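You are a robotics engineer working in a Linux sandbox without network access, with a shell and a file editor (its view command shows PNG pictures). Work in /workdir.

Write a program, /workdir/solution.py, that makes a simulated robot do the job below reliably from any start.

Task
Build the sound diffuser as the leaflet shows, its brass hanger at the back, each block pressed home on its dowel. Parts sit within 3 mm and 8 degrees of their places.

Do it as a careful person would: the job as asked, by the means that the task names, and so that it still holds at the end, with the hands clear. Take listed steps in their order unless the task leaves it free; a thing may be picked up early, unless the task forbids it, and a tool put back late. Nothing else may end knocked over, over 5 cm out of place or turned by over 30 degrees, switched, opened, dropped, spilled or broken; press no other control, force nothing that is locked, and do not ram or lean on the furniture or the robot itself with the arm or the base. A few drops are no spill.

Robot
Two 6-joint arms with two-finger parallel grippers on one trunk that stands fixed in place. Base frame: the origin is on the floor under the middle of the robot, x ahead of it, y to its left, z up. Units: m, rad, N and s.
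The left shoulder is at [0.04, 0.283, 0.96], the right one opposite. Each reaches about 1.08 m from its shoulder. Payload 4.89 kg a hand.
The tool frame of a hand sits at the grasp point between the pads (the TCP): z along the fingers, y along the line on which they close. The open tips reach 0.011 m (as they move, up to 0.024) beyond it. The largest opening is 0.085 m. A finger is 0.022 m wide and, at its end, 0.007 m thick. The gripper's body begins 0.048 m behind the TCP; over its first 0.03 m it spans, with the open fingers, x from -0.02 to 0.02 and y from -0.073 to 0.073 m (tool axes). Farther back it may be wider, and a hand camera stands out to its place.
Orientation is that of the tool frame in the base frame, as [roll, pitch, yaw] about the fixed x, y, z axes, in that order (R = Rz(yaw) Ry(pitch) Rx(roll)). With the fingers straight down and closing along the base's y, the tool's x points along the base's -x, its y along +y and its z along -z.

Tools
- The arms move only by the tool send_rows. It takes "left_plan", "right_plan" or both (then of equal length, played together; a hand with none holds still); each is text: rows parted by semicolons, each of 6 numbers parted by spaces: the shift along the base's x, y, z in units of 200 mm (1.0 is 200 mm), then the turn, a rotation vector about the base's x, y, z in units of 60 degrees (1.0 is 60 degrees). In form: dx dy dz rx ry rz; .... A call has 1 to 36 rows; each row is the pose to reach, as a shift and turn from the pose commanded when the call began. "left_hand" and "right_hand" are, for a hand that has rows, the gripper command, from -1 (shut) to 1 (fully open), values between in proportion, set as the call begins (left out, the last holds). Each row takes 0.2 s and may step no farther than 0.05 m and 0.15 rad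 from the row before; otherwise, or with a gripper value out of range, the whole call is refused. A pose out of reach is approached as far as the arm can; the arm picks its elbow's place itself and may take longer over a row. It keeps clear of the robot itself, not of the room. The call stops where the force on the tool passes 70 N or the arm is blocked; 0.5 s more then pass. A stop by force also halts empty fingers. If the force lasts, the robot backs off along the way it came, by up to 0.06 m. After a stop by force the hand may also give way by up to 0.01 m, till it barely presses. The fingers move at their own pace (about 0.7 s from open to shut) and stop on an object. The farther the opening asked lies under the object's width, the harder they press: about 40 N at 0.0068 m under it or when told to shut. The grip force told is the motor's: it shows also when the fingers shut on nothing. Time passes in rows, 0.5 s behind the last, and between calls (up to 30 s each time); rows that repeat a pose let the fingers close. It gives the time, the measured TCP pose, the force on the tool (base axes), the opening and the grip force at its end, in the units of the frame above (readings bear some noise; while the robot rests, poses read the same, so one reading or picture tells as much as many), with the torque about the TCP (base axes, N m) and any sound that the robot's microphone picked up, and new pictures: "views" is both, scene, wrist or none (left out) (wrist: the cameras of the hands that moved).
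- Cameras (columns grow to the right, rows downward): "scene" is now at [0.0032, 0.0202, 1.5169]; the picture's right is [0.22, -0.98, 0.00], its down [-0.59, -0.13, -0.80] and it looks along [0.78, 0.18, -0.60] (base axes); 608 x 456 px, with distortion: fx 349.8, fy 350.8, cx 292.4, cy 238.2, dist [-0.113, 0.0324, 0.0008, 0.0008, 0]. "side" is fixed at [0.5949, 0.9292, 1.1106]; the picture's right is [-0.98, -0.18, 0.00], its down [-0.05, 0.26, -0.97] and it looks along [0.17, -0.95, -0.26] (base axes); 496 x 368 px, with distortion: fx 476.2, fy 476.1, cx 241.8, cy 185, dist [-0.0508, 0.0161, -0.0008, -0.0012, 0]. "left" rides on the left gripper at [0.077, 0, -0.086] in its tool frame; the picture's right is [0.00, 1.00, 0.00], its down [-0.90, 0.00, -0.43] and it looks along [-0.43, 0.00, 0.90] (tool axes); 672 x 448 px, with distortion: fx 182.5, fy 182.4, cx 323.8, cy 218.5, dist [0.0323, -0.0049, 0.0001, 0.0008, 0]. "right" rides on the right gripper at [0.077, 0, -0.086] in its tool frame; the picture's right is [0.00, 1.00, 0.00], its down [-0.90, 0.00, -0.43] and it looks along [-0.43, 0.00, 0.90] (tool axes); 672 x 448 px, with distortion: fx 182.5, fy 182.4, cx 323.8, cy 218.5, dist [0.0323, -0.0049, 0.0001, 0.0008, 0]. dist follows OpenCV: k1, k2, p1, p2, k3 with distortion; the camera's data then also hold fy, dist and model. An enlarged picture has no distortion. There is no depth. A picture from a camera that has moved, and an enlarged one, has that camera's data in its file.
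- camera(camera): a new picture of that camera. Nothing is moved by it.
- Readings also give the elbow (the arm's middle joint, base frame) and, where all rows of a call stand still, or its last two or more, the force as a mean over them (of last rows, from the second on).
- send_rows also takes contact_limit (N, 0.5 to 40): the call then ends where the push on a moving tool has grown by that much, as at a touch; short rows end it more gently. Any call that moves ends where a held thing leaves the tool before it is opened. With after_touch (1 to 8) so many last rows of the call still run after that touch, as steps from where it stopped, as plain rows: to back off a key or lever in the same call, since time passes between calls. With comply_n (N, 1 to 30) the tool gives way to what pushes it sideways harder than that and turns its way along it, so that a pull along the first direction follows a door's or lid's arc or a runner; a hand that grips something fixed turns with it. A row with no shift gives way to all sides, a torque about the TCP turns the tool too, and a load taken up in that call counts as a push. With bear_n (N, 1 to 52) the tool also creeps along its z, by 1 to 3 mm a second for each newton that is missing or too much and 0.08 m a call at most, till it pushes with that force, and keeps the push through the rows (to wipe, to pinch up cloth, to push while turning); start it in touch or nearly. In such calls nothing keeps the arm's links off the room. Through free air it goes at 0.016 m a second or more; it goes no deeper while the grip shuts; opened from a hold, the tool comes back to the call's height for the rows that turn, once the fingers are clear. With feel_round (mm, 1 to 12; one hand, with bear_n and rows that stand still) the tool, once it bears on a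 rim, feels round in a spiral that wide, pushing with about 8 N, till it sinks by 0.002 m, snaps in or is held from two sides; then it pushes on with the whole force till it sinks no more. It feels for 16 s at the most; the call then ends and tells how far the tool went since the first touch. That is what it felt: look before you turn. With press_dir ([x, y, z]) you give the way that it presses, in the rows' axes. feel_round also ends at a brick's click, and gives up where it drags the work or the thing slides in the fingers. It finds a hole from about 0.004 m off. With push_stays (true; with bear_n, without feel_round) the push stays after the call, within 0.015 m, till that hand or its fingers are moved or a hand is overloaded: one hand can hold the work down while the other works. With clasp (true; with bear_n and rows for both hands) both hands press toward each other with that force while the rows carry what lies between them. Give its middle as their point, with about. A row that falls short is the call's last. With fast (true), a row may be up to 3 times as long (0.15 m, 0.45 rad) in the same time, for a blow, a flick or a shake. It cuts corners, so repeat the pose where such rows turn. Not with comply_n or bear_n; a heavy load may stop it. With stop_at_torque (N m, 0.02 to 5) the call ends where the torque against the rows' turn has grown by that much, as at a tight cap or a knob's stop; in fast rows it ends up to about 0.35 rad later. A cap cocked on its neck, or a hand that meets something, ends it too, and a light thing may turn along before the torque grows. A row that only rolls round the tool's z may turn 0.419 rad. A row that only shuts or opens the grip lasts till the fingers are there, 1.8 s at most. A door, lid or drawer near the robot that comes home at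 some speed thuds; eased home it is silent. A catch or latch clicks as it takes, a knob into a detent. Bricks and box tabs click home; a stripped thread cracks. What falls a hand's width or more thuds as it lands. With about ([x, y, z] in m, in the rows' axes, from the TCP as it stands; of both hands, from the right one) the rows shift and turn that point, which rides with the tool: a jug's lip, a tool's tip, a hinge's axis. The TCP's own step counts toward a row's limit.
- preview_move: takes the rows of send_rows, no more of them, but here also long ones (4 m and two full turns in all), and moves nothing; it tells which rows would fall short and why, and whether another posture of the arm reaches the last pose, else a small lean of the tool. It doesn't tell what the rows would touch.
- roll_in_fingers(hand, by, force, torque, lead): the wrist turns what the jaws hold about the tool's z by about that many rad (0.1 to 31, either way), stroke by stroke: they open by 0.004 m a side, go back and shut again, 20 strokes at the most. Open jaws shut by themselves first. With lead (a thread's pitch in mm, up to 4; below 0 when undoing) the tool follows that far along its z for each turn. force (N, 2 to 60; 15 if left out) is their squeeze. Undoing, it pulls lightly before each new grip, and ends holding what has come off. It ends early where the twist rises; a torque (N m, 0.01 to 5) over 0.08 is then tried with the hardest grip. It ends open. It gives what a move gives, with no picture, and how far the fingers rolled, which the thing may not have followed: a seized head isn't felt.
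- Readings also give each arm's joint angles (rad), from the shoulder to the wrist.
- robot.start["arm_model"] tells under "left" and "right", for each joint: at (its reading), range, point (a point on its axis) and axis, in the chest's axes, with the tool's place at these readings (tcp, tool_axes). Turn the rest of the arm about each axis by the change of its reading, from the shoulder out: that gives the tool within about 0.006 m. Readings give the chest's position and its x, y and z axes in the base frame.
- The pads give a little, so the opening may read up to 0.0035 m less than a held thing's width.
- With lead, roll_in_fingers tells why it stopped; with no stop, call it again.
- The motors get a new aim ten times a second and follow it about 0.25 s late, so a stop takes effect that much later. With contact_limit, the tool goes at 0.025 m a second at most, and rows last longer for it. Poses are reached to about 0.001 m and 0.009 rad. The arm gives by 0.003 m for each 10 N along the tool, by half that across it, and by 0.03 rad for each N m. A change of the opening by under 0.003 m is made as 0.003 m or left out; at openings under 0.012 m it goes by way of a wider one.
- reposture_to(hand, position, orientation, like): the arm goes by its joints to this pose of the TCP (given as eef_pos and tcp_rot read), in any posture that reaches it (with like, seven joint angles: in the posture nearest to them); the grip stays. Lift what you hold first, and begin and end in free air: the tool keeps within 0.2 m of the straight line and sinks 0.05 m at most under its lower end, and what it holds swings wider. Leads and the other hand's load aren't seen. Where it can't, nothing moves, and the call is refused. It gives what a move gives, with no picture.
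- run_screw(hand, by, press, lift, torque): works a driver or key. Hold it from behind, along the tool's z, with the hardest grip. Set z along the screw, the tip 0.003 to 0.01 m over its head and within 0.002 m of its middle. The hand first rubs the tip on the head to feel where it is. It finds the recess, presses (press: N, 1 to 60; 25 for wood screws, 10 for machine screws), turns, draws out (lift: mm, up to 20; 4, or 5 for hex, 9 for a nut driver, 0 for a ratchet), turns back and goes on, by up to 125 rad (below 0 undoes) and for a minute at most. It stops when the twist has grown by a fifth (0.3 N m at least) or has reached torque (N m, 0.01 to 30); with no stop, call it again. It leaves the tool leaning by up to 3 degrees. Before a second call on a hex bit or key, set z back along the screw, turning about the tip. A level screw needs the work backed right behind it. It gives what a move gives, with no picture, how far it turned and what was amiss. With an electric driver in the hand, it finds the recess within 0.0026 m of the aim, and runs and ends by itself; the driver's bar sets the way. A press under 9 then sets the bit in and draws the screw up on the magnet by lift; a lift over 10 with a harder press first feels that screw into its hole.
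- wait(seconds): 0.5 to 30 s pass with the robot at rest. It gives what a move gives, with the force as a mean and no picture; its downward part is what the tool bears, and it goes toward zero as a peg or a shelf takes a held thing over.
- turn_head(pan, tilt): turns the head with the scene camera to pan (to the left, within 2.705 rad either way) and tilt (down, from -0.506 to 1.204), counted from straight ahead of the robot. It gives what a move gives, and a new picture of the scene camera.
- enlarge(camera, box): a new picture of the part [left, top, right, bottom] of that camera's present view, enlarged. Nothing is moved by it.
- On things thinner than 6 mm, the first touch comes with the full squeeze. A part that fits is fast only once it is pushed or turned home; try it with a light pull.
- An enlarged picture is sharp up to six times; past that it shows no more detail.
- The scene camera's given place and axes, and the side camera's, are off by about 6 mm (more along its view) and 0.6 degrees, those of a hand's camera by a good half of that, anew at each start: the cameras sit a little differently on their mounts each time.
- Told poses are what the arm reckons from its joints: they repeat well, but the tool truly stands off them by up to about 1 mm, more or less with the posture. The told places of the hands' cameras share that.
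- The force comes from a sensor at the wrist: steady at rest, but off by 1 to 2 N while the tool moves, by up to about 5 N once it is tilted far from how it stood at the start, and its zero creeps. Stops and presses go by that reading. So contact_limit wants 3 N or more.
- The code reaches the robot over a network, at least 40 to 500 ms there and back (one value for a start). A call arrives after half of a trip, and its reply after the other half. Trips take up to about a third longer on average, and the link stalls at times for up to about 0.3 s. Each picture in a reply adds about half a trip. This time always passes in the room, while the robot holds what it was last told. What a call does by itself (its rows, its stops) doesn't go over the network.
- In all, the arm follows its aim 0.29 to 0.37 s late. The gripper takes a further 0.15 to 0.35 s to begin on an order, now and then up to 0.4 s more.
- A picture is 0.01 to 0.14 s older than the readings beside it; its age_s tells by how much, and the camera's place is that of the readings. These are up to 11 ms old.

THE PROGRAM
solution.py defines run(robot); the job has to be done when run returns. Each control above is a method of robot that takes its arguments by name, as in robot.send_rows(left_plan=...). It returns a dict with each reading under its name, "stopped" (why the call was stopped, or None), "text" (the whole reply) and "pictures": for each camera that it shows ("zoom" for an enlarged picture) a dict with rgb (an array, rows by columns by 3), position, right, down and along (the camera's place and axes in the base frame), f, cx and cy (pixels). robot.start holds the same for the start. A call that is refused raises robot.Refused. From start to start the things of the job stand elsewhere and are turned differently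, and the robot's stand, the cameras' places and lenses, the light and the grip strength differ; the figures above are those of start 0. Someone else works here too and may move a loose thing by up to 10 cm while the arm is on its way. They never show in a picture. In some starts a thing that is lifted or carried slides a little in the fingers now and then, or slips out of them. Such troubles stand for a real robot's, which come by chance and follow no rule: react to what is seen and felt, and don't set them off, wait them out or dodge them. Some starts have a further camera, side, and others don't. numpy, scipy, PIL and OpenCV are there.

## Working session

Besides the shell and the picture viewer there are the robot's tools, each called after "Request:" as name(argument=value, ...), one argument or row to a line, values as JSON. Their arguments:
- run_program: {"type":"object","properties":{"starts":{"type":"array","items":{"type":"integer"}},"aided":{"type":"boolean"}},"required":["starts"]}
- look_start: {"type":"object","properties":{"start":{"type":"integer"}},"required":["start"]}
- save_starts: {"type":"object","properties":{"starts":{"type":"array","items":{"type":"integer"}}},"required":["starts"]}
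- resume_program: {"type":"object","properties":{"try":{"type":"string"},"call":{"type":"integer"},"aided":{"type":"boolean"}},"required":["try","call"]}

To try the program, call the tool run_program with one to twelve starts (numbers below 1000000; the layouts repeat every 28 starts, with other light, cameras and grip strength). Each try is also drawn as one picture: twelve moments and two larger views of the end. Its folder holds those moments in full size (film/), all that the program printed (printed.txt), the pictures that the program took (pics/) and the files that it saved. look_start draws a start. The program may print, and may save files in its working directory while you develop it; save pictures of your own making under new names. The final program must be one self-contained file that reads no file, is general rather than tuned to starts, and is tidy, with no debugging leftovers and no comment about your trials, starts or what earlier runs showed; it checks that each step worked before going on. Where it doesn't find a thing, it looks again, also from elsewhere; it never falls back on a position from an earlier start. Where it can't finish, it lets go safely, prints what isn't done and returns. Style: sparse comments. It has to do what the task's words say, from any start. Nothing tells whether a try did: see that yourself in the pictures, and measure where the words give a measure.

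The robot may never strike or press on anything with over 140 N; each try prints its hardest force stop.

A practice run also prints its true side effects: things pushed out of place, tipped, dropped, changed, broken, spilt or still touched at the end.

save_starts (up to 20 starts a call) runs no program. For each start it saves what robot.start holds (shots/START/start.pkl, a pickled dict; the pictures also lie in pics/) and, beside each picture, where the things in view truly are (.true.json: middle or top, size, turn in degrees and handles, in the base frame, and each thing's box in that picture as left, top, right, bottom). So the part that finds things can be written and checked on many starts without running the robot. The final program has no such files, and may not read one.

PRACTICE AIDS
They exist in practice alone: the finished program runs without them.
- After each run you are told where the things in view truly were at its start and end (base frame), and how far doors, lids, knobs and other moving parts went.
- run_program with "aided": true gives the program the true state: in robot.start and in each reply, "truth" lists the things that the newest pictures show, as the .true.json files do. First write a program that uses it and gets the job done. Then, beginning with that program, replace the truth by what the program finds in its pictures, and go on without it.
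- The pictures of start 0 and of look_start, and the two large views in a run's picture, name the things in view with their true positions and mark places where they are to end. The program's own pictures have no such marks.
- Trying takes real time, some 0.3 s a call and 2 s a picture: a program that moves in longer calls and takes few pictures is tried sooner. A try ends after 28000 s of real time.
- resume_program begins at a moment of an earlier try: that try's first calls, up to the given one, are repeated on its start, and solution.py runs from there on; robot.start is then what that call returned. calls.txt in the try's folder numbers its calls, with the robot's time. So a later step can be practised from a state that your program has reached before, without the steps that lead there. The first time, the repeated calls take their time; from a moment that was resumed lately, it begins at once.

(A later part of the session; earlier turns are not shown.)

Request:
run_program(
  starts=[29,30,31,34,35,37,38,39,40,42,43,44],
)

```text
start 29: the program ran to its end; ended at 66 s after 31 calls; force stops 0; side effects: none; picture: runs/013_start29/film.png
truly, at the start (base frame, m): diffuser block middle [0.783, -0.02, 0.779], turned -86.0 degrees; diffuser block middle [0.921, -0.125, 0.799], turned -92.0 degrees; diffuser block middle [0.753, 0.056, 0.767], turned 7.0 degrees; diffuser block middle [0.852, -0.125, 0.789], turned -90.0 degrees; diffuser block middle [0.713, -0.053, 0.764], turned 173.0 degrees; diffuser block middle [0.852, -0.265, 0.789], turned -89.0 degrees; diffuser block middle [0.767, 0.404, 0.766], turned -93.0 degrees; diffuser block middle [0.921, 0.225, 0.799], turned -88.0 degrees; diffuser block middle [0.852, 0.225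, 0.779], turned -87.0 degrees; diffuser block middle [0.921, 0.295, 0.799], turned -93.0 degrees; diffuser block middle [0.708, 0.183, 0.76], turned 166.0 degrees; diffuser block middle [0.852, -0.195, 0.789], turned -92.0 degrees; diffuser block middle [0.731, -0.154, 0.764], turned 94.0 degrees; diffuser block middle [0.736, 0.294, 0.76], turned -180.0 degrees; diffuser block middle [0.842, 0.326, 0.773], turned -58.0 degrees; diffuser block middle [0.916, -0.23, 0.773], turned 84.0 degrees
truly, at the end (base frame, m): diffuser block middle [0.783, -0.02, 0.779], turned -86.0 degrees; diffuser block middle [0.921, -0.125, 0.799], turned -92.0 degrees; diffuser block middle [0.753, 0.056, 0.767], turned 7.0 degrees; diffuser block middle [0.852, -0.125, 0.789], turned -90.0 degrees; diffuser block middle [0.713, -0.053, 0.764], turned 173.0 degrees; diffuser block middle [0.852, -0.265, 0.789], turned -89.0 degrees; diffuser block middle [0.767, 0.404, 0.766], turned -93.0 degrees; diffuser block middle [0.921, 0.225, 0.799], turned -88.0 degrees; diffuser block middle [0.852, 0.225, 0.779], turned -87.0 degrees; diffuser block middle [0.921, 0.295, 0.799], turned -93.0 degrees; diffuser block middle [0.708, 0.183, 0.76], turned 166.0 degrees; diffuser block middle [0.852, -0.195, 0.789], turned -92.0 degrees; diffuser block middle [0.731, -0.154, 0.764], turned 94.0 degrees; diffuser block middle [0.736, 0.294, 0.76], turned -180.0 degrees; diffuser block middle [0.842, 0.326, 0.773], turned -58.0 degrees; diffuser block middle [0.916, -0.23, 0.773], turned 84.0 degrees
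Not done: 20 blocks aren't placed, 0 weren't heard to snap home.
clock 65.4 cpu 14.276841004

start 30: the program ran to its end; ended at 58 s after 31 calls; force stops 0; side effects: none; picture: runs/013_start30/film.png
truly, at the start (base frame, m): diffuser block middle [0.663, 0.021, 0.764], turned -158.0 degrees; diffuser block middle [0.871, -0.075, 0.799], turned -92.0 degrees; diffuser block middle [0.754, 0.086, 0.769], turned 9.0 degrees; diffuser block middle [0.799, -0.089, 0.773], turned 12.0 degrees; diffuser block middle [0.733, -0.04, 0.779], turned -91.0 degrees; diffuser block middle [0.82, -0.211, 0.773], turned 116.0 degrees; diffuser block middle [0.657, 0.466, 0.76], turned -71.0 degrees; diffuser block middle [0.884, 0.29, 0.773], turned 167.0 degrees; diffuser block middle [0.802, 0.275, 0.779], turned -87.0 degrees; diffuser block middle [0.871, 0.345, 0.799], turned -93.0 degrees; diffuser block middle [0.737, 0.293, 0.769], turned -152.0 degrees; diffuser block middle [0.802, -0.145, 0.789], turned -92.0 degrees; diffuser block middle [0.673, -0.138, 0.764], turned 115.0 degrees; diffuser block middle [0.652, 0.352, 0.76], turned 48.0 degrees; diffuser block middle [0.797, 0.388, 0.773], turned -5.0 degrees; diffuser block middle [0.871, -0.145, 0.799], turned -93.0 degrees
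truly, at the end (base frame, m): diffuser block middle [0.663, 0.021, 0.764], turned -158.0 degrees; diffuser block middle [0.871, -0.075, 0.799], turned -92.0 degrees; diffuser block middle [0.754, 0.086, 0.769], turned 9.0 degrees; diffuser block middle [0.799, -0.089, 0.773], turned 12.0 degrees; diffuser block middle [0.733, -0.04, 0.779], turned -91.0 degrees; diffuser block middle [0.82, -0.211, 0.773], turned 116.0 degrees; diffuser block middle [0.657, 0.466, 0.76], turned -71.0 degrees; diffuser block middle [0.884, 0.29, 0.773], turned 167.0 degrees; diffuser block middle [0.802, 0.275, 0.779], turned -87.0 degrees; diffuser block middle [0.871, 0.345, 0.799], turned -93.0 degrees; diffuser block middle [0.737, 0.293, 0.769], turned -152.0 degrees; diffuser block middle [0.802, -0.145, 0.789], turned -92.0 degrees; diffuser block middle [0.673, -0.138, 0.764], turned 115.0 degrees; diffuser block middle [0.652, 0.352, 0.76], turned 48.0 degrees; diffuser block middle [0.797, 0.388, 0.773], turned -5.0 degrees; diffuser block middle [0.871, -0.145, 0.799], turned -93.0 degrees
Not done: 20 blocks aren't placed, 0 weren't heard to snap home.
clock 58.4 cpu 11.583040082

start 31: the program ran to its end; ended at 64 s after 35 calls; force stops 0; side effects: none; picture: runs/013_start31/film.png
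truly, at the start (base frame, m): diffuser block middle [0.778, -0.093, 0.773], turned 119.0 degrees; diffuser block middle [0.921, -0.125, 0.799], turned -92.0 degrees; diffuser block middle [0.812, 0.026, 0.769], turned -150.0 degrees; diffuser block middle [0.858, -0.116, 0.773], turned 138.0 degrees; diffuser block middle [0.706, -0.114, 0.764], turned 110.0 degrees; diffuser block middle [0.893, -0.261, 0.773], turned -46.0 degrees; diffuser block middle [0.746, 0.325, 0.765], turned 7.0 degrees; diffuser block middle [0.921, 0.225, 0.799], turned -88.0 degrees; diffuser block middle [0.852, 0.225, 0.779], turned -87.0 degrees; diffuser block middle [0.921, 0.295, 0.799], turned -93.0 degrees; diffuser block middle [0.783, 0.19, 0.769], turned -90.0 degrees; diffuser block middle [0.852, -0.195, 0.789], turned -92.0 degrees; diffuser block middle [0.783, -0.16, 0.779], turned -93.0 degrees; diffuser block middle [0.717, 0.265, 0.76], turned -105.0 degrees; diffuser block middle [0.845, 0.317, 0.773], turned 104.0 degrees; diffuser block middle [0.993, -0.167, 0.773], turned 43.0 degrees
truly, at the end (base frame, m): diffuser block middle [0.778, -0.093, 0.773], turned 119.0 degrees; diffuser block middle [0.921, -0.125, 0.799], turned -92.0 degrees; diffuser block middle [0.812, 0.026, 0.769], turned -150.0 degrees; diffuser block middle [0.858, -0.116, 0.773], turned 138.0 degrees; diffuser block middle [0.706, -0.114, 0.764], turned 110.0 degrees; diffuser block middle [0.893, -0.261, 0.773], turned -46.0 degrees; diffuser block middle [0.746, 0.325, 0.765], turned 7.0 degrees; diffuser block middle [0.921, 0.225, 0.799], turned -88.0 degrees; diffuser block middle [0.852, 0.225, 0.779], turned -87.0 degrees; diffuser block middle [0.921, 0.295, 0.799], turned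 -93.0 degrees; diffuser block middle [0.783, 0.19, 0.769], turned -90.0 degrees; diffuser block middle [0.852, -0.195, 0.789], turned -92.0 degrees; diffuser block middle [0.783, -0.16, 0.779], turned -93.0 degrees; diffuser block middle [0.717, 0.265, 0.76], turned -105.0 degrees; diffuser block middle [0.845, 0.317, 0.773], turned 104.0 degrees; diffuser block middle [0.993, -0.167, 0.773], turned 43.0 degrees
Not done: 20 blocks aren't placed, 0 weren't heard to snap home.
clock 63.5 cpu 15.127411803

start 34: the program ran to its end; ended at 56 s after 31 calls; force stops 0; side effects: none; picture: runs/013_start34/film.png
truly, at the start (base frame, m): diffuser block middle [0.733, 0.03, 0.779], turned -86.0 degrees; diffuser block middle [0.893, -0.073, 0.773], turned 157.0 degrees; diffuser block middle [0.733, 0.1, 0.769], turned -90.0 degrees; diffuser block middle [0.802, -0.075, 0.789], turned -90.0 degrees; diffuser block middle [0.677, -0.033, 0.764], turned 150.0 degrees; diffuser block middle [0.849, -0.214, 0.773], turned 59.0 degrees; diffuser block middle [0.652, 0.329, 0.76], turned -72.0 degrees; diffuser block middle [0.871, 0.275, 0.799], turned -88.0 degrees; diffuser block middle [0.802, 0.275, 0.779], turned -87.0 degrees; diffuser block middle [0.871, 0.345, 0.799], turned -93.0 degrees; diffuser block middle [0.703, 0.241, 0.767], turned 71.0 degrees; diffuser block middle [0.802, -0.145, 0.789], turned -92.0 degrees; diffuser block middle [0.668, -0.104, 0.764], turned 178.0 degrees; diffuser block middle [0.742, 0.301, 0.769], turned 86.0 degrees; diffuser block middle [0.802, 0.345, 0.789], turned -91.0 degrees; diffuser block middle [0.871, -0.145, 0.799], turned -93.0 degrees
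truly, at the end (base frame, m): diffuser block middle [0.733, 0.03, 0.779], turned -86.0 degrees; diffuser block middle [0.893, -0.073, 0.773], turned 157.0 degrees; diffuser block middle [0.733, 0.1, 0.769], turned -90.0 degrees; diffuser block middle [0.802, -0.075, 0.789], turned -90.0 degrees; diffuser block middle [0.677, -0.033, 0.764], turned 150.0 degrees; diffuser block middle [0.849, -0.214, 0.773], turned 59.0 degrees; diffuser block middle [0.652, 0.329, 0.76], turned -72.0 degrees; diffuser block middle [0.871, 0.275, 0.799], turned -88.0 degrees; diffuser block middle [0.802, 0.275, 0.779], turned -87.0 degrees; diffuser block middle [0.871, 0.345, 0.799], turned -93.0 degrees; diffuser block middle [0.703, 0.241, 0.767], turned 71.0 degrees; diffuser block middle [0.802, -0.145, 0.789], turned -92.0 degrees; diffuser block middle [0.668, -0.104, 0.764], turned 178.0 degrees; diffuser block middle [0.742, 0.301, 0.769], turned 86.0 degrees; diffuser block middle [0.802, 0.345, 0.789], turned -91.0 degrees; diffuser block middle [0.871, -0.145, 0.799], turned -93.0 degrees
Not done: 20 blocks aren't placed, 0 weren't heard to snap home.
clock 56.3 cpu 13.695683901

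start 35: the program ran to its end; ended at 59 s after 31 calls; force stops 0; side effects: none; picture: runs/013_start35/film.png
truly, at the start (base frame, m): diffuser block middle [0.751, -0.085, 0.771], turned -180.0 degrees; diffuser block middle [0.921, -0.175, 0.799], turned -92.0 degrees; diffuser block middle [0.783, 0.0, 0.769], turned -90.0 degrees; diffuser block middle [0.852, -0.175, 0.789], turned -90.0 degrees; diffuser block middle [0.783, -0.14, 0.779], turned -91.0 degrees; diffuser block middle [0.854, -0.302, 0.773], turned 85.0 degrees; diffuser block middle [0.723, 0.286, 0.76], turned -84.0 degrees; diffuser block middle [0.937, 0.187, 0.773], turned -27.0 degrees; diffuser block middle [0.852, 0.175, 0.779], turned -87.0 degrees; diffuser block middle [0.938, 0.259, 0.773], turned 161.0 degrees; diffuser block middle [0.783, 0.14, 0.769], turned -90.0 degrees; diffuser block middle [0.852, -0.245, 0.789], turned -92.0 degrees; diffuser block middle [0.738, -0.197, 0.769], turned 180.0 degrees; diffuser block middle [0.71, 0.165, 0.76], turned -119.0 degrees; diffuser block middle [0.82, 0.241, 0.773], turned -135.0 degrees; diffuser block middle [0.926, -0.282, 0.773], turned -61.0 degrees
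truly, at the end (base frame, m): diffuser block middle [0.751, -0.085, 0.771], turned -180.0 degrees; diffuser block middle [0.921, -0.175, 0.799], turned -92.0 degrees; diffuser block middle [0.783, 0.0, 0.769], turned -90.0 degrees; diffuser block middle [0.852, -0.175, 0.789], turned -90.0 degrees; diffuser block middle [0.783, -0.14, 0.779], turned -91.0 degrees; diffuser block middle [0.854, -0.302, 0.773], turned 85.0 degrees; diffuser block middle [0.723, 0.286, 0.76], turned -84.0 degrees; diffuser block middle [0.937, 0.187, 0.773], turned -27.0 degrees; diffuser block middle [0.852, 0.175, 0.779], turned -87.0 degrees; diffuser block middle [0.938, 0.259, 0.773], turned 161.0 degrees; diffuser block middle [0.783, 0.14, 0.769], turned -90.0 degrees; diffuser block middle [0.852, -0.245, 0.789], turned -92.0 degrees; diffuser block middle [0.738, -0.197, 0.769], turned 180.0 degrees; diffuser block middle [0.71, 0.165, 0.76], turned -119.0 degrees; diffuser block middle [0.82, 0.241, 0.773], turned -135.0 degrees; diffuser block middle [0.926, -0.282, 0.773], turned -61.0 degrees
Not done: 20 blocks aren't placed, 0 weren't heard to snap home.
clock 59.1 cpu 15.183064361

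start 37: the program ran to its end; ended at 59 s after 31 calls; force stops 0; side effects: none; picture: runs/013_start37/film.png
truly, at the start (base frame, m): diffuser block middle [0.783, -0.07, 0.779], turned -86.0 degrees; diffuser block middle [0.96, -0.172, 0.773], turned 16.0 degrees; diffuser block middle [0.81, 0.013, 0.769], turned -94.0 degrees; diffuser block middle [0.852, -0.175, 0.789], turned -90.0 degrees; diffuser block middle [0.715, -0.112, 0.764], turned -124.0 degrees; diffuser block middle [0.852, -0.315, 0.789], turned -89.0 degrees; diffuser block middle [0.701, 0.3, 0.76], turned 149.0 degrees; diffuser block middle [0.921, 0.175, 0.799], turned -88.0 degrees; diffuser block middle [0.84, 0.185, 0.773], turned 73.0 degrees; diffuser block middle [0.921, 0.245, 0.799], turned -93.0 degrees; diffuser block middle [0.795, 0.107, 0.769], turned -169.0 degrees; diffuser block middle [0.852, -0.245, 0.789], turned -92.0 degrees; diffuser block middle [0.736, -0.183, 0.769], turned 180.0 degrees; diffuser block middle [0.714, 0.104, 0.76], turned 69.0 degrees; diffuser block middle [0.852, 0.245, 0.789], turned -91.0 degrees; diffuser block middle [0.938, -0.289, 0.773], turned 169.0 degrees
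truly, at the end (base frame, m): diffuser block middle [0.783, -0.07, 0.779], turned -86.0 degrees; diffuser block middle [0.96, -0.172, 0.773], turned 16.0 degrees; diffuser block middle [0.81, 0.013, 0.769], turned -94.0 degrees; diffuser block middle [0.852, -0.175, 0.789], turned -90.0 degrees; diffuser block middle [0.715, -0.112, 0.764], turned -124.0 degrees; diffuser block middle [0.852, -0.315, 0.789], turned -89.0 degrees; diffuser block middle [0.701, 0.3, 0.76], turned 149.0 degrees; diffuser block middle [0.921, 0.175, 0.799], turned -88.0 degrees; diffuser block middle [0.84, 0.185, 0.773], turned 73.0 degrees; diffuser block middle [0.921, 0.245, 0.799], turned -93.0 degrees; diffuser block middle [0.795, 0.107, 0.769], turned -169.0 degrees; diffuser block middle [0.852, -0.245, 0.789], turned -92.0 degrees; diffuser block middle [0.736, -0.183, 0.769], turned 180.0 degrees; diffuser block middle [0.714, 0.104, 0.76], turned 69.0 degrees; diffuser block middle [0.852, 0.245, 0.789], turned -91.0 degrees; diffuser block middle [0.938, -0.289, 0.773], turned 169.0 degrees
Not done: 20 blocks aren't placed, 0 weren't heard to snap home.
clock 59.1 cpu 15.10614365

start 38: the program ran to its end; ended at 58 s after 31 calls; force stops 0; side effects: none; picture: runs/013_start38/film.png
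truly, at the start (base frame, m): diffuser block middle [0.701, -0.037, 0.771], turned 180.0 degrees; diffuser block middle [0.904, -0.115, 0.773], turned -177.0 degrees; diffuser block middle [0.733, 0.05, 0.769], turned -90.0 degrees; diffuser block middle [0.756, -0.134, 0.773], turned -58.0 degrees; diffuser block middle [0.678, -0.101, 0.764], turned -135.0 degrees; diffuser block middle [0.802, -0.265, 0.789], turned -89.0 degrees; diffuser block middle [0.743, 0.449, 0.76], turned 109.0 degrees; diffuser block middle [0.871, 0.225, 0.799], turned -88.0 degrees; diffuser block middle [0.802, 0.225, 0.779], turned -87.0 degrees; diffuser block middle [0.871, 0.295, 0.799], turned -93.0 degrees; diffuser block middle [0.654, 0.173, 0.76], turned 40.0 degrees; diffuser block middle [0.789, -0.206, 0.773], turned 88.0 degrees; diffuser block middle [0.665, -0.179, 0.764], turned 170.0 degrees; diffuser block middle [0.704, 0.251, 0.768], turned -38.0 degrees; diffuser block middle [0.802, 0.295, 0.789], turned -91.0 degrees; diffuser block middle [0.92, -0.211, 0.773], turned -175.0 degrees
truly, at the end (base frame, m): diffuser block middle [0.701, -0.037, 0.771], turned 180.0 degrees; diffuser block middle [0.904, -0.115, 0.773], turned -177.0 degrees; diffuser block middle [0.733, 0.05, 0.769], turned -90.0 degrees; diffuser block middle [0.756, -0.134, 0.773], turned -58.0 degrees; diffuser block middle [0.678, -0.101, 0.764], turned -135.0 degrees; diffuser block middle [0.802, -0.265, 0.789], turned -89.0 degrees; diffuser block middle [0.743, 0.449, 0.76], turned 109.0 degrees; diffuser block middle [0.871, 0.225, 0.799], turned -88.0 degrees; diffuser block middle [0.802, 0.225, 0.779], turned -87.0 degrees; diffuser block middle [0.871, 0.295, 0.799],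 turned -93.0 degrees; diffuser block middle [0.654, 0.173, 0.76], turned 40.0 degrees; diffuser block middle [0.789, -0.206, 0.773], turned 88.0 degrees; diffuser block middle [0.665, -0.179, 0.764], turned 170.0 degrees; diffuser block middle [0.704, 0.251, 0.768], turned -38.0 degrees; diffuser block middle [0.802, 0.295, 0.789], turned -91.0 degrees; diffuser block middle [0.92, -0.211, 0.773], turned -175.0 degrees
Not done: 20 blocks aren't placed, 0 weren't heard to snap home.
clock 58.1 cpu 14.273715497

start 39: the program ran to its end; ended at 57 s after 31 calls; force stops 0; side effects: none; picture: runs/013_start39/film.png
truly, at the start (base frame, m): diffuser block middle [0.783, -0.07, 0.779], turned -86.0 degrees; diffuser block middle [0.918, -0.156, 0.773], turned 12.0 degrees; diffuser block middle [0.793, -0.015, 0.769], turned 82.0 degrees; diffuser block middle [0.852, -0.175, 0.789], turned -90.0 degrees; diffuser block middle [0.705, -0.072, 0.764], turned 48.0 degrees; diffuser block middle [0.852, -0.315, 0.789], turned -89.0 degrees; diffuser block middle [0.735, 0.261, 0.764], turned 161.0 degrees; diffuser block middle [0.921, 0.175, 0.799], turned -88.0 degrees; diffuser block middle [0.859, 0.18, 0.773], turned -23.0 degrees; diffuser block middle [0.921, 0.245, 0.799], turned -93.0 degrees; diffuser block middle [0.783, 0.14, 0.769], turned -90.0 degrees; diffuser block middle [0.852, -0.245, 0.789], turned -92.0 degrees; diffuser block middle [0.717, -0.186, 0.764], turned -102.0 degrees; diffuser block middle [0.767, 0.192, 0.769], turned -4.0 degrees; diffuser block middle [0.852, 0.245, 0.789], turned -91.0 degrees; diffuser block middle [0.938, -0.286, 0.773], turned -89.0 degrees
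truly, at the end (base frame, m): diffuser block middle [0.783, -0.07, 0.779], turned -86.0 degrees; diffuser block middle [0.918, -0.156, 0.773], turned 12.0 degrees; diffuser block middle [0.793, -0.015, 0.769], turned 82.0 degrees; diffuser block middle [0.852, -0.175, 0.789], turned -90.0 degrees; diffuser block middle [0.705, -0.072, 0.764], turned 48.0 degrees; diffuser block middle [0.852, -0.315, 0.789], turned -89.0 degrees; diffuser block middle [0.735, 0.261, 0.764], turned 161.0 degrees; diffuser block middle [0.921, 0.175, 0.799], turned -88.0 degrees; diffuser block middle [0.859, 0.18, 0.773], turned -23.0 degrees; diffuser block middle [0.921, 0.245, 0.799], turned -93.0 degrees; diffuser block middle [0.783, 0.14, 0.769], turned -90.0 degrees; diffuser block middle [0.852, -0.245, 0.789], turned -92.0 degrees; diffuser block middle [0.717, -0.186, 0.764], turned -102.0 degrees; diffuser block middle [0.767, 0.192, 0.769], turned -4.0 degrees; diffuser block middle [0.852, 0.245, 0.789], turned -91.0 degrees; diffuser block middle [0.938, -0.286, 0.773], turned -89.0 degrees
Not done: 20 blocks aren't placed, 0 weren't heard to snap home.
clock 57.4 cpu 13.415938056

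start 40: the program ran to its end; ended at 64 s after 35 calls; force stops 0; side effects: none; picture: runs/013_start40/film.png
truly, at the start (base frame, m): diffuser block middle [0.783, 0.03, 0.779], turned -86.0 degrees; diffuser block middle [0.921, -0.075, 0.799], turned -92.0 degrees; diffuser block middle [0.798, 0.091, 0.769], turned 126.0 degrees; diffuser block middle [0.852, -0.075, 0.789], turned -90.0 degrees; diffuser block middle [0.709, -0.04, 0.764], turned 157.0 degrees; diffuser block middle [0.852, -0.215, 0.789], turned -89.0 degrees; diffuser block middle [0.716, 0.314, 0.76], turned 20.0 degrees; diffuser block middle [0.921, 0.275, 0.799], turned -88.0 degrees; diffuser block middle [0.849, 0.262, 0.773], turned 31.0 degrees; diffuser block middle [0.921, 0.345, 0.799], turned -93.0 degrees; diffuser block middle [0.783, 0.24, 0.769], turned -90.0 degrees; diffuser block middle [0.852, -0.145, 0.789], turned -92.0 degrees; diffuser block middle [0.731, -0.152, 0.769], turned -160.0 degrees; diffuser block middle [0.783, 0.31, 0.769], turned -87.0 degrees; diffuser block middle [0.852, 0.345, 0.789], turned -91.0 degrees; diffuser block middle [0.969, -0.157, 0.773], turned -81.0 degrees
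truly, at the end (base frame, m): diffuser block middle [0.783, 0.03, 0.779], turned -86.0 degrees; diffuser block middle [0.921, -0.075, 0.799], turned -92.0 degrees; diffuser block middle [0.798, 0.091, 0.769], turned 126.0 degrees; diffuser block middle [0.852, -0.075, 0.789], turned -90.0 degrees; diffuser block middle [0.709, -0.04, 0.764], turned 157.0 degrees; diffuser block middle [0.852, -0.215, 0.789], turned -89.0 degrees; diffuser block middle [0.716, 0.314, 0.76], turned 20.0 degrees; diffuser block middle [0.921, 0.275, 0.799], turned -88.0 degrees; diffuser block middle [0.849, 0.262, 0.773], turned 31.0 degrees; diffuser block middle [0.921, 0.345, 0.799], turned -93.0 degrees; diffuser block middle [0.783, 0.24, 0.769], turned -90.0 degrees; diffuser block middle [0.852, -0.145, 0.789], turned -92.0 degrees; diffuser block middle [0.731, -0.152, 0.769], turned -160.0 degrees; diffuser block middle [0.783, 0.31, 0.769], turned -87.0 degrees; diffuser block middle [0.852, 0.345, 0.789], turned -91.0 degrees; diffuser block middle [0.969, -0.157, 0.773], turned -81.0 degrees
Not done: 20 blocks aren't placed, 0 weren't heard to snap home.
clock 63.9 cpu 14.959983513

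start 42: the program ran to its end; ended at 60 s after 31 calls; force stops 0; side effects: none; picture: runs/013_start42/film.png
truly, at the start (base frame, m): diffuser block middle [0.733, -0.12, 0.779], turned -86.0 degrees; diffuser block middle [0.934, -0.225, 0.773], turned -57.0 degrees; diffuser block middle [0.712, -0.039, 0.769], turned -147.0 degrees; diffuser block middle [0.802, -0.225, 0.789], turned -90.0 degrees; diffuser block middle [0.733, -0.19, 0.779], turned -91.0 degrees; diffuser block middle [0.802, -0.365, 0.789], turned -89.0 degrees; diffuser block middle [0.685, 0.269, 0.764], turned 116.0 degrees; diffuser block middle [0.882, 0.106, 0.773], turned -26.0 degrees; diffuser block middle [0.813, 0.11, 0.773], turned 70.0 degrees; diffuser block middle [0.871, 0.195, 0.799], turned -93.0 degrees; diffuser block middle [0.663, 0.143, 0.76], turned 42.0 degrees; diffuser block middle [0.808, -0.311, 0.773], turned -173.0 degrees; diffuser block middle [0.685, -0.265, 0.769], turned -180.0 degrees; diffuser block middle [0.733, 0.16, 0.769], turned -87.0 degrees; diffuser block middle [0.785, 0.224, 0.773], turned 100.0 degrees; diffuser block middle [0.901, -0.294, 0.773], turned 37.0 degrees
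truly, at the end (base frame, m): diffuser block middle [0.733, -0.12, 0.779], turned -86.0 degrees; diffuser block middle [0.934, -0.225, 0.773], turned -57.0 degrees; diffuser block middle [0.712, -0.039, 0.769], turned -147.0 degrees; diffuser block middle [0.802, -0.225, 0.789], turned -90.0 degrees; diffuser block middle [0.733, -0.19, 0.779], turned -91.0 degrees; diffuser block middle [0.802, -0.365, 0.789], turned -89.0 degrees; diffuser block middle [0.685, 0.269, 0.764], turned 116.0 degrees; diffuser block middle [0.882, 0.106, 0.773], turned -26.0 degrees; diffuser block middle [0.813, 0.11, 0.773], turned 70.0 degrees; diffuser block middle [0.871, 0.195, 0.799], turned -93.0 degrees; diffuser block middle [0.663, 0.143, 0.76], turned 42.0 degrees; diffuser block middle [0.808, -0.311, 0.773], turned -173.0 degrees; diffuser block middle [0.685, -0.265, 0.769], turned -180.0 degrees; diffuser block middle [0.733, 0.16, 0.769], turned -87.0 degrees; diffuser block middle [0.785, 0.224, 0.773], turned 100.0 degrees; diffuser block middle [0.901, -0.294, 0.773], turned 37.0 degrees
Not done: 20 blocks aren't placed, 0 weren't heard to snap home.
clock 60.0 cpu 13.682673756

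start 43: the program ran to its end; ended at 66 s after 31 calls; force stops 0; side effects: none; picture: runs/013_start43/film.png
truly, at the start (base frame, m): diffuser block middle [0.768, -0.061, 0.773], turned -86.0 degrees; diffuser block middle [0.89, -0.156, 0.773], turned -13.0 degrees; diffuser block middle [0.713, -0.006, 0.769], turned 78.0 degrees; diffuser block middle [0.794, -0.158, 0.773], turned -49.0 degrees; diffuser block middle [0.733, -0.14, 0.779], turned -91.0 degrees; diffuser block middle [0.802, -0.315, 0.789], turned -89.0 degrees; diffuser block middle [0.652, 0.227, 0.76], turned 163.0 degrees; diffuser block middle [0.871, 0.175, 0.799], turned -88.0 degrees; diffuser block middle [0.802, 0.175, 0.779], turned -87.0 degrees; diffuser block middle [0.871, 0.245, 0.799], turned -93.0 degrees; diffuser block middle [0.654, 0.145, 0.76], turned 156.0 degrees; diffuser block middle [0.834, -0.227, 0.773], turned -25.0 degrees; diffuser block middle [0.662, -0.19, 0.764], turned 117.0 degrees; diffuser block middle [0.739, 0.177, 0.769], turned 58.0 degrees; diffuser block middle [0.801, 0.256, 0.773], turned 174.0 degrees; diffuser block middle [0.904, -0.219, 0.773], turned -38.0 degrees
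truly, at the end (base frame, m): diffuser block middle [0.768, -0.061, 0.773], turned -86.0 degrees; diffuser block middle [0.89, -0.156, 0.773], turned -13.0 degrees; diffuser block middle [0.713, -0.006, 0.769], turned 78.0 degrees; diffuser block middle [0.794, -0.158, 0.773], turned -49.0 degrees; diffuser block middle [0.733, -0.14, 0.779], turned -91.0 degrees; diffuser block middle [0.802, -0.315, 0.789], turned -89.0 degrees; diffuser block middle [0.652, 0.227, 0.76], turned 163.0 degrees; diffuser block middle [0.871, 0.175, 0.799], turned -88.0 degrees; diffuser block middle [0.802, 0.175, 0.779], turned -87.0 degrees; diffuser block middle [0.871, 0.245, 0.799], turned -93.0 degrees; diffuser block middle [0.654, 0.145, 0.76], turned 156.0 degrees; diffuser block middle [0.834, -0.227, 0.773], turned -25.0 degrees; diffuser block middle [0.662, -0.19, 0.764], turned 117.0 degrees; diffuser block middle [0.739, 0.177, 0.769], turned 58.0 degrees; diffuser block middle [0.801, 0.256, 0.773], turned 174.0 degrees; diffuser block middle [0.904, -0.219, 0.773], turned -38.0 degrees
Not done: 20 blocks aren't placed, 0 weren't heard to snap home.
clock 65.7 cpu 17.924674857

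start 44: the program ran to its end; ended at 63 s after 31 calls; force stops 0; side effects: none; picture: runs/013_start44/film.png
truly, at the start (base frame, m): diffuser block middle [0.783, 0.03, 0.779], turned -86.0 degrees; diffuser block middle [0.972, -0.098, 0.773], turned -155.0 degrees; diffuser block middle [0.783, 0.1, 0.769], turned -90.0 degrees; diffuser block middle [0.852, -0.075, 0.789], turned -90.0 degrees; diffuser block middle [0.783, -0.04, 0.779], turned -91.0 degrees; diffuser block middle [0.852, -0.215, 0.789], turned -89.0 degrees; diffuser block middle [0.703, 0.409, 0.76], turned -68.0 degrees; diffuser block middle [0.946, 0.253, 0.773], turned -15.0 degrees; diffuser block middle [0.852, 0.258, 0.773], turned -119.0 degrees; diffuser block middle [0.922, 0.391, 0.773], turned 110.0 degrees; diffuser block middle [0.709, 0.196, 0.76], turned -38.0 degrees; diffuser block middle [0.852, -0.145, 0.789], turned -92.0 degrees; diffuser block middle [0.783, -0.11, 0.779], turned -93.0 degrees; diffuser block middle [0.778, 0.269, 0.769], turned -136.0 degrees; diffuser block middle [0.852, 0.345, 0.789], turned -91.0 degrees; diffuser block middle [0.971, -0.162, 0.773], turned -136.0 degrees
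truly, at the end (base frame, m): diffuser block middle [0.783, 0.03, 0.779], turned -86.0 degrees; diffuser block middle [0.972, -0.098, 0.773], turned -155.0 degrees; diffuser block middle [0.783, 0.1, 0.769], turned -90.0 degrees; diffuser block middle [0.852, -0.075, 0.789], turned -90.0 degrees; diffuser block middle [0.783, -0.04, 0.779], turned -91.0 degrees; diffuser block middle [0.852, -0.215, 0.789], turned -89.0 degrees; diffuser block middle [0.703, 0.409, 0.76], turned -68.0 degrees; diffuser block middle [0.946, 0.253, 0.773], turned -15.0 degrees; diffuser block middle [0.852, 0.258, 0.773], turned -119.0 degrees; diffuser block middle [0.922, 0.391, 0.773], turned 110.0 degrees; diffuser block middle [0.709, 0.196, 0.76], turned -38.0 degrees; diffuser block middle [0.852, -0.145, 0.789], turned -92.0 degrees; diffuser block middle [0.783, -0.11, 0.779], turned -93.0 degrees; diffuser block middle [0.778, 0.269, 0.769], turned -136.0 degrees; diffuser block middle [0.852, 0.345, 0.789], turned -91.0 degrees; diffuser block middle [0.971, -0.162, 0.773], turned -136.0 degrees
Not done: 20 blocks aren't placed, 0 weren't heard to snap home.
clock 62.5 cpu 13.744580421
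```

Request:
run_program(
  starts=[45,47,48,49,51,52,54,55],
)

```text
start 45: the program ran to its end; ended at 65 s after 31 calls; force stops 0; side effects: none; picture: runs/014_start45/film.png
truly, at the start (base frame, m): diffuser block middle [0.677, 0.034, 0.764], turned -149.0 degrees; diffuser block middle [0.897, -0.066, 0.773], turned 151.0 degrees; diffuser block middle [0.767, 0.135, 0.769], turned 16.0 degrees; diffuser block middle [0.802, -0.075, 0.789], turned -90.0 degrees; diffuser block middle [0.688, -0.033, 0.769], turned 180.0 degrees; diffuser block middle [0.802, -0.215, 0.789], turned -89.0 degrees; diffuser block middle [0.805, 0.509, 0.76], turned 35.0 degrees; diffuser block middle [0.871, 0.275, 0.799], turned -88.0 degrees; diffuser block middle [0.802, 0.275, 0.779], turned -87.0 degrees; diffuser block middle [0.871, 0.345, 0.799], turned -93.0 degrees; diffuser block middle [0.649, 0.244, 0.76], turned -20.0 degrees; diffuser block middle [0.802, -0.145, 0.789], turned -92.0 degrees; diffuser block middle [0.744, -0.124, 0.773], turned 161.0 degrees; diffuser block middle [0.726, 0.272, 0.769], turned -135.0 degrees; diffuser block middle [0.802, 0.345, 0.789], turned -91.0 degrees; diffuser block middle [0.862, -0.162, 0.773], turned 34.0 degrees
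truly, at the end (base frame, m): diffuser block middle [0.677, 0.034, 0.764], turned -149.0 degrees; diffuser block middle [0.897, -0.066, 0.773], turned 151.0 degrees; diffuser block middle [0.767, 0.135, 0.769], turned 16.0 degrees; diffuser block middle [0.802, -0.075, 0.789], turned -90.0 degrees; diffuser block middle [0.688, -0.033, 0.769], turned 180.0 degrees; diffuser block middle [0.802, -0.215, 0.789], turned -89.0 degrees; diffuser block middle [0.805, 0.509, 0.76], turned 35.0 degrees; diffuser block middle [0.871, 0.275, 0.799], turned -88.0 degrees; diffuser block middle [0.802, 0.275, 0.779], turned -87.0 degrees; diffuser block middle [0.871, 0.345, 0.799], turned -93.0 degrees; diffuser block middle [0.649, 0.244, 0.76], turned -20.0 degrees; diffuser block middle [0.802, -0.145, 0.789], turned -92.0 degrees; diffuser block middle [0.744, -0.124, 0.773], turned 161.0 degrees; diffuser block middle [0.726, 0.272, 0.769], turned -135.0 degrees; diffuser block middle [0.802, 0.345, 0.789], turned -91.0 degrees; diffuser block middle [0.862, -0.162, 0.773], turned 34.0 degrees
Not done: 20 blocks aren't placed, 0 weren't heard to snap home.
clock 65.4 cpu 17.232597468

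start 47: the program ran to its end; ended at 58 s after 31 calls; force stops 0; side effects: none; picture: runs/014_start47/film.png
truly, at the start (base frame, m): diffuser block middle [0.791, -0.011, 0.773], turned 43.0 degrees; diffuser block middle [0.993, -0.127, 0.773], turned -49.0 degrees; diffuser block middle [0.783, 0.05, 0.769], turned -90.0 degrees; diffuser block middle [0.852, -0.125, 0.789], turned -90.0 degrees; diffuser block middle [0.779, -0.125, 0.773], turned -116.0 degrees; diffuser block middle [0.852, -0.265, 0.789], turned -89.0 degrees; diffuser block middle [0.759, 0.398, 0.767], turned -89.0 degrees; diffuser block middle [0.921, 0.225, 0.799], turned -88.0 degrees; diffuser block middle [0.852, 0.225, 0.779], turned -87.0 degrees; diffuser block middle [0.921, 0.295, 0.799], turned -93.0 degrees; diffuser block middle [0.709, 0.215, 0.76], turned -129.0 degrees; diffuser block middle [0.862, -0.204, 0.773], turned -38.0 degrees; diffuser block middle [0.796, -0.208, 0.773], turned -24.0 degrees; diffuser block middle [0.792, 0.235, 0.769], turned -133.0 degrees; diffuser block middle [0.852, 0.295, 0.789], turned -91.0 degrees; diffuser block middle [0.941, -0.225, 0.773], turned 73.0 degrees
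truly, at the end (base frame, m): diffuser block middle [0.791, -0.011, 0.773], turned 43.0 degrees; diffuser block middle [0.993, -0.127, 0.773], turned -50.0 degrees; diffuser block middle [0.783, 0.05, 0.769], turned -90.0 degrees; diffuser block middle [0.852, -0.125, 0.789], turned -90.0 degrees; diffuser block middle [0.779, -0.125, 0.773], turned -116.0 degrees; diffuser block middle [0.852, -0.265, 0.789], turned -89.0 degrees; diffuser block middle [0.759, 0.398, 0.767], turned -89.0 degrees; diffuser block middle [0.921, 0.225, 0.799], turned -88.0 degrees; diffuser block middle [0.852, 0.225, 0.779], turned -87.0 degrees; diffuser block middle [0.921, 0.295, 0.799], turned -93.0 degrees; diffuser block middle [0.709, 0.215, 0.76], turned -129.0 degrees; diffuser block middle [0.862, -0.204, 0.773], turned -38.0 degrees; diffuser block middle [0.796, -0.208, 0.773], turned -24.0 degrees; diffuser block middle [0.792, 0.235, 0.769], turned -133.0 degrees; diffuser block middle [0.852, 0.295, 0.789], turned -91.0 degrees; diffuser block middle [0.941, -0.225, 0.773], turned 73.0 degrees
Not done: 20 blocks aren't placed, 0 weren't heard to snap home.
clock 58.0 cpu 13.788810349

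start 48: the program ran to its end; ended at 71 s after 31 calls; force stops 0; side effects: none; picture: runs/014_start48/film.png
truly, at the start (base frame, m): diffuser block middle [0.661, -0.016, 0.764], turned 132.0 degrees; diffuser block middle [0.871, -0.125, 0.799], turned -92.0 degrees; diffuser block middle [0.733, 0.05, 0.769], turned -90.0 degrees; diffuser block middle [0.802, -0.125, 0.789], turned -90.0 degrees; diffuser block middle [0.656, -0.145, 0.764], turned 73.0 degrees; diffuser block middle [0.802, -0.265, 0.789], turned -89.0 degrees; diffuser block middle [0.677, 0.354, 0.76], turned -80.0 degrees; diffuser block middle [0.871, 0.225, 0.799], turned -88.0 degrees; diffuser block middle [0.802, 0.225, 0.779], turned -87.0 degrees; diffuser block middle [0.871, 0.295, 0.799], turned -93.0 degrees; diffuser block middle [0.662, 0.172, 0.76], turned 101.0 degrees; diffuser block middle [0.802, -0.195, 0.789], turned -92.0 degrees; diffuser block middle [0.744, -0.172, 0.773], turned -87.0 degrees; diffuser block middle [0.703, 0.272, 0.767], turned -144.0 degrees; diffuser block middle [0.802, 0.295, 0.789], turned -91.0 degrees; diffuser block middle [0.907, -0.188, 0.773], turned 14.0 degrees
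truly, at the end (base frame, m): diffuser block middle [0.661, -0.016, 0.764], turned 132.0 degrees; diffuser block middle [0.871, -0.125, 0.799], turned -92.0 degrees; diffuser block middle [0.733, 0.05, 0.769], turned -90.0 degrees; diffuser block middle [0.802, -0.125, 0.789], turned -90.0 degrees; diffuser block middle [0.656, -0.145, 0.764], turned 73.0 degrees; diffuser block middle [0.802, -0.265, 0.789], turned -89.0 degrees; diffuser block middle [0.677, 0.354, 0.76], turned -80.0 degrees; diffuser block middle [0.871, 0.225, 0.799], turned -88.0 degrees; diffuser block middle [0.802, 0.225, 0.779], turned -87.0 degrees; diffuser block middle [0.871, 0.295, 0.799], turned -93.0 degrees; diffuser block middle [0.662, 0.172, 0.76], turned 101.0 degrees; diffuser block middle [0.802, -0.195, 0.789], turned -92.0 degrees; diffuser block middle [0.744, -0.172, 0.773], turned -87.0 degrees; diffuser block middle [0.703, 0.272, 0.767], turned -144.0 degrees; diffuser block middle [0.802, 0.295, 0.789], turned -91.0 degrees; diffuser block middle [0.907, -0.188, 0.773], turned 14.0 degrees
Not done: 20 blocks aren't placed, 0 weren't heard to snap home.
clock 70.5 cpu 13.354667958

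start 49: the program ran to its end; ended at 69 s after 31 calls; force stops 0; side effects: none; picture: runs/014_start49/film.png
truly, at the start (base frame, m): diffuser block middle [0.745, 0.026, 0.77], turned -180.0 degrees; diffuser block middle [0.921, -0.075, 0.799], turned -92.0 degrees; diffuser block middle [0.783, 0.1, 0.769], turned -90.0 degrees; diffuser block middle [0.859, -0.082, 0.773], turned 84.0 degrees; diffuser block middle [0.708, -0.101, 0.764], turned -12.0 degrees; diffuser block middle [0.852, -0.215, 0.789], turned -89.0 degrees; diffuser block middle [0.741, 0.406, 0.765], turned -85.0 degrees; diffuser block middle [0.909, 0.288, 0.773], turned 63.0 degrees; diffuser block middle [0.798, 0.326, 0.773], turned 92.0 degrees; diffuser block middle [0.94, 0.391, 0.773], turned 7.0 degrees; diffuser block middle [0.783, 0.24, 0.769], turned -90.0 degrees; diffuser block middle [0.852, -0.158, 0.773], turned -43.0 degrees; diffuser block middle [0.783, -0.11, 0.779], turned -93.0 degrees; diffuser block middle [0.707, 0.241, 0.76], turned 68.0 degrees; diffuser block middle [0.852, 0.345, 0.789], turned -91.0 degrees; diffuser block middle [0.979, -0.102, 0.773], turned -116.0 degrees
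truly, at the end (base frame, m): diffuser block middle [0.745, 0.026, 0.77], turned -180.0 degrees; diffuser block middle [0.921, -0.075, 0.799], turned -92.0 degrees; diffuser block middle [0.783, 0.1, 0.769], turned -90.0 degrees; diffuser block middle [0.859, -0.082, 0.773], turned 84.0 degrees; diffuser block middle [0.708, -0.101, 0.764], turned -12.0 degrees; diffuser block middle [0.852, -0.215, 0.789], turned -89.0 degrees; diffuser block middle [0.741, 0.406, 0.765], turned -85.0 degrees; diffuser block middle [0.909, 0.288, 0.773], turned 63.0 degrees; diffuser block middle [0.798, 0.326, 0.773], turned 92.0 degrees; diffuser block middle [0.94, 0.391, 0.773], turned 7.0 degrees; diffuser block middle [0.783, 0.24, 0.769], turned -90.0 degrees; diffuser block middle [0.852, -0.158, 0.773], turned -43.0 degrees; diffuser block middle [0.783, -0.11, 0.779], turned -93.0 degrees; diffuser block middle [0.707, 0.241, 0.76], turned 68.0 degrees; diffuser block middle [0.852, 0.345, 0.789], turned -91.0 degrees; diffuser block middle [0.979, -0.102, 0.773], turned -116.0 degrees
Not done: 20 blocks aren't placed, 0 weren't heard to snap home.
clock 69.1 cpu 15.088447941

start 51: the program ran to its end; ended at 59 s after 31 calls; force stops 0; side effects: none; picture: runs/014_start51/film.png
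truly, at the start (base frame, m): diffuser block middle [0.689, -0.075, 0.769], turned -180.0 degrees; diffuser block middle [0.907, -0.153, 0.773], turned 165.0 degrees; diffuser block middle [0.733, 0.0, 0.769], turned -90.0 degrees; diffuser block middle [0.799, -0.152, 0.773], turned 157.0 degrees; diffuser block middle [0.697, -0.15, 0.77], turned -180.0 degrees; diffuser block middle [0.802, -0.315, 0.789], turned -89.0 degrees; diffuser block middle [0.672, 0.333, 0.76], turned 122.0 degrees; diffuser block middle [0.883, 0.167, 0.773], turned 145.0 degrees; diffuser block middle [0.802, 0.175, 0.779], turned -87.0 degrees; diffuser block middle [0.875, 0.23, 0.773], turned 134.0 degrees; diffuser block middle [0.729, 0.109, 0.769], turned -17.0 degrees; diffuser block middle [0.802, -0.245, 0.789], turned -92.0 degrees; diffuser block middle [0.733, -0.222, 0.773], turned -9.0 degrees; diffuser block middle [0.665, 0.181, 0.76], turned 101.0 degrees; diffuser block middle [0.802, 0.245, 0.789], turned -91.0 degrees; diffuser block middle [0.899, -0.293, 0.773], turned -36.0 degrees
truly, at the end (base frame, m): diffuser block middle [0.689, -0.075, 0.769], turned -180.0 degrees; diffuser block middle [0.907, -0.153, 0.773], turned 165.0 degrees; diffuser block middle [0.733, 0.0, 0.769], turned -90.0 degrees; diffuser block middle [0.799, -0.152, 0.773], turned 157.0 degrees; diffuser block middle [0.697, -0.15, 0.77], turned -180.0 degrees; diffuser block middle [0.802, -0.315, 0.789], turned -89.0 degrees; diffuser block middle [0.672, 0.333, 0.76], turned 122.0 degrees; diffuser block middle [0.883, 0.167, 0.773], turned 145.0 degrees; diffuser block middle [0.802, 0.175, 0.779], turned -87.0 degrees; diffuser block middle [0.875, 0.23, 0.773], turned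 134.0 degrees; diffuser block middle [0.729, 0.109, 0.769], turned -17.0 degrees; diffuser block middle [0.802, -0.245, 0.789], turned -92.0 degrees; diffuser block middle [0.733, -0.222, 0.773], turned -9.0 degrees; diffuser block middle [0.665, 0.181, 0.76], turned 101.0 degrees; diffuser block middle [0.802, 0.245, 0.789], turned -91.0 degrees; diffuser block middle [0.899, -0.293, 0.773], turned -36.0 degrees
Not done: 20 blocks aren't placed, 0 weren't heard to snap home.
clock 59.1 cpu 13.533566659

start 52: the program ran to its end; ended at 60 s after 31 calls; force stops 0; side effects: none; picture: runs/014_start52/film.png
truly, at the start (base frame, m): diffuser block middle [0.669, -0.045, 0.764], turned 139.0 degrees; diffuser block middle [0.903, -0.098, 0.773], turned -13.0 degrees; diffuser block middle [0.754, 0.025, 0.769], turned 65.0 degrees; diffuser block middle [0.814, -0.1, 0.773], turned -176.0 degrees; diffuser block middle [0.7, -0.14, 0.771], turned 180.0 degrees; diffuser block middle [0.802, -0.265, 0.789], turned -89.0 degrees; diffuser block middle [0.695, 0.353, 0.765], turned -3.0 degrees; diffuser block middle [0.871, 0.225, 0.799], turned -88.0 degrees; diffuser block middle [0.791, 0.197, 0.773], turned 172.0 degrees; diffuser block middle [0.871, 0.295, 0.799], turned -93.0 degrees; diffuser block middle [0.733, 0.19, 0.769], turned -90.0 degrees; diffuser block middle [0.802, -0.195, 0.789], turned -92.0 degrees; diffuser block middle [0.658, -0.207, 0.764], turned 109.0 degrees; diffuser block middle [0.654, 0.255, 0.76], turned 16.0 degrees; diffuser block middle [0.788, 0.262, 0.773], turned -88.0 degrees; diffuser block middle [0.916, -0.236, 0.773], turned -157.0 degrees
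truly, at the end (base frame, m): diffuser block middle [0.669, -0.045, 0.764], turned 139.0 degrees; diffuser block middle [0.903, -0.098, 0.773], turned -13.0 degrees; diffuser block middle [0.754, 0.025, 0.769], turned 65.0 degrees; diffuser block middle [0.814, -0.1, 0.773], turned -176.0 degrees; diffuser block middle [0.7, -0.14, 0.771], turned 180.0 degrees; diffuser block middle [0.802, -0.265, 0.789], turned -89.0 degrees; diffuser block middle [0.695, 0.353, 0.765], turned -3.0 degrees; diffuser block middle [0.871, 0.225, 0.799], turned -88.0 degrees; diffuser block middle [0.791, 0.197, 0.773], turned 172.0 degrees; diffuser block middle [0.871, 0.295, 0.799], turned -93.0 degrees; diffuser block middle [0.733, 0.19, 0.769], turned -90.0 degrees; diffuser block middle [0.802, -0.195, 0.789], turned -92.0 degrees; diffuser block middle [0.658, -0.207, 0.764], turned 109.0 degrees; diffuser block middle [0.654, 0.255, 0.76], turned 16.0 degrees; diffuser block middle [0.788, 0.262, 0.773], turned -88.0 degrees; diffuser block middle [0.916, -0.236, 0.773], turned -157.0 degrees
Not done: 20 blocks aren't placed, 0 weren't heard to snap home.
clock 60.3 cpu 14.412886255

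start 54: the program ran to its end; ended at 60 s after 31 calls; force stops 0; side effects: none; picture: runs/014_start54/film.png
truly, at the start (base frame, m): diffuser block middle [0.657, 0.023, 0.764], turned -150.0 degrees; diffuser block middle [0.879, -0.057, 0.773], turned 137.0 degrees; diffuser block middle [0.733, 0.1, 0.769], turned -90.0 degrees; diffuser block middle [0.802, -0.075, 0.789], turned -90.0 degrees; diffuser block middle [0.742, 0.017, 0.773], turned 143.0 degrees; diffuser block middle [0.812, -0.197, 0.773], turned 6.0 degrees; diffuser block middle [0.733, 0.413, 0.769], turned 86.0 degrees; diffuser block middle [0.871, 0.275, 0.799], turned -88.0 degrees; diffuser block middle [0.78, 0.274, 0.773], turned -151.0 degrees; diffuser block middle [0.874, 0.357, 0.773], turned 12.0 degrees; diffuser block middle [0.651, 0.183, 0.76], turned 103.0 degrees; diffuser block middle [0.802, -0.145, 0.789], turned -92.0 degrees; diffuser block middle [0.726, -0.098, 0.773], turned -170.0 degrees; diffuser block middle [0.698, 0.325, 0.766], turned -80.0 degrees; diffuser block middle [0.801, 0.365, 0.773], turned 55.0 degrees; diffuser block middle [0.9, -0.157, 0.773], turned -123.0 degrees
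truly, at the end (base frame, m): diffuser block middle [0.657, 0.023, 0.764], turned -150.0 degrees; diffuser block middle [0.879, -0.057, 0.773], turned 137.0 degrees; diffuser block middle [0.733, 0.1, 0.769], turned -90.0 degrees; diffuser block middle [0.802, -0.075, 0.789], turned -90.0 degrees; diffuser block middle [0.742, 0.017, 0.773], turned 143.0 degrees; diffuser block middle [0.812, -0.197, 0.773], turned 6.0 degrees; diffuser block middle [0.733, 0.413, 0.769], turned 86.0 degrees; diffuser block middle [0.871, 0.275, 0.799], turned -88.0 degrees; diffuser block middle [0.78, 0.274, 0.773], turned -151.0 degrees; diffuser block middle [0.874, 0.357, 0.773], turned 12.0 degrees; diffuser block middle [0.651, 0.183, 0.76], turned 103.0 degrees; diffuser block middle [0.802, -0.145, 0.789], turned -92.0 degrees; diffuser block middle [0.726, -0.098, 0.773], turned -170.0 degrees; diffuser block middle [0.698, 0.325, 0.766], turned -80.0 degrees; diffuser block middle [0.801, 0.365, 0.773], turned 55.0 degrees; diffuser block middle [0.9, -0.157, 0.773], turned -123.0 degrees
Not done: 20 blocks aren't placed, 0 weren't heard to snap home.
clock 60.3 cpu 14.374671953

start 55: the program ran to its end; ended at 64 s after 31 calls; force stops 0; side effects: none; picture: runs/014_start55/film.png
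truly, at the start (base frame, m): diffuser block middle [0.733, -0.07, 0.779], turned -86.0 degrees; diffuser block middle [0.922, -0.168, 0.773], turned -81.0 degrees; diffuser block middle [0.723, 0.006, 0.769], turned 1.0 degrees; diffuser block middle [0.759, -0.126, 0.773], turned -95.0 degrees; diffuser block middle [0.667, -0.109, 0.764], turned 77.0 degrees; diffuser block middle [0.844, -0.313, 0.773], turned -24.0 degrees; diffuser block middle [0.652, 0.32, 0.76], turned -63.0 degrees; diffuser block middle [0.889, 0.155, 0.773], turned -36.0 degrees; diffuser block middle [0.817, 0.147, 0.773], turned -158.0 degrees; diffuser block middle [0.871, 0.245, 0.799], turned -93.0 degrees; diffuser block middle [0.656, 0.141, 0.76], turned 164.0 degrees; diffuser block middle [0.802, -0.245, 0.789], turned -92.0 degrees; diffuser block middle [0.733, -0.21, 0.779], turned -93.0 degrees; diffuser block middle [0.742, 0.166, 0.769], turned 71.0 degrees; diffuser block middle [0.802, 0.245, 0.789], turned -91.0 degrees; diffuser block middle [0.871, -0.245, 0.799], turned -93.0 degrees
truly, at the end (base frame, m): diffuser block middle [0.733, -0.07, 0.779], turned -86.0 degrees; diffuser block middle [0.922, -0.168, 0.773], turned -81.0 degrees; diffuser block middle [0.723, 0.006, 0.769], turned 1.0 degrees; diffuser block middle [0.759, -0.126, 0.773], turned -95.0 degrees; diffuser block middle [0.667, -0.109, 0.764], turned 77.0 degrees; diffuser block middle [0.844, -0.313, 0.773], turned -24.0 degrees; diffuser block middle [0.652, 0.32, 0.76], turned -63.0 degrees; diffuser block middle [0.889, 0.155, 0.773], turned -36.0 degrees; diffuser block middle [0.817, 0.147, 0.773], turned 173.0 degrees; diffuser block middle [0.871, 0.245, 0.799], turned -93.0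 degrees; diffuser block middle [0.656, 0.141, 0.76], turned 164.0 degrees; diffuser block middle [0.802, -0.245, 0.789], turned -92.0 degrees; diffuser block middle [0.733, -0.21, 0.779], turned -93.0 degrees; diffuser block middle [0.742, 0.166, 0.769], turned 71.0 degrees; diffuser block middle [0.802, 0.245, 0.789], turned -91.0 degrees; diffuser block middle [0.871, -0.245, 0.799], turned -93.0 degrees
Not done: 20 blocks aren't placed, 0 weren't heard to snap home.
clock 64.0 cpu 13.820160845
```

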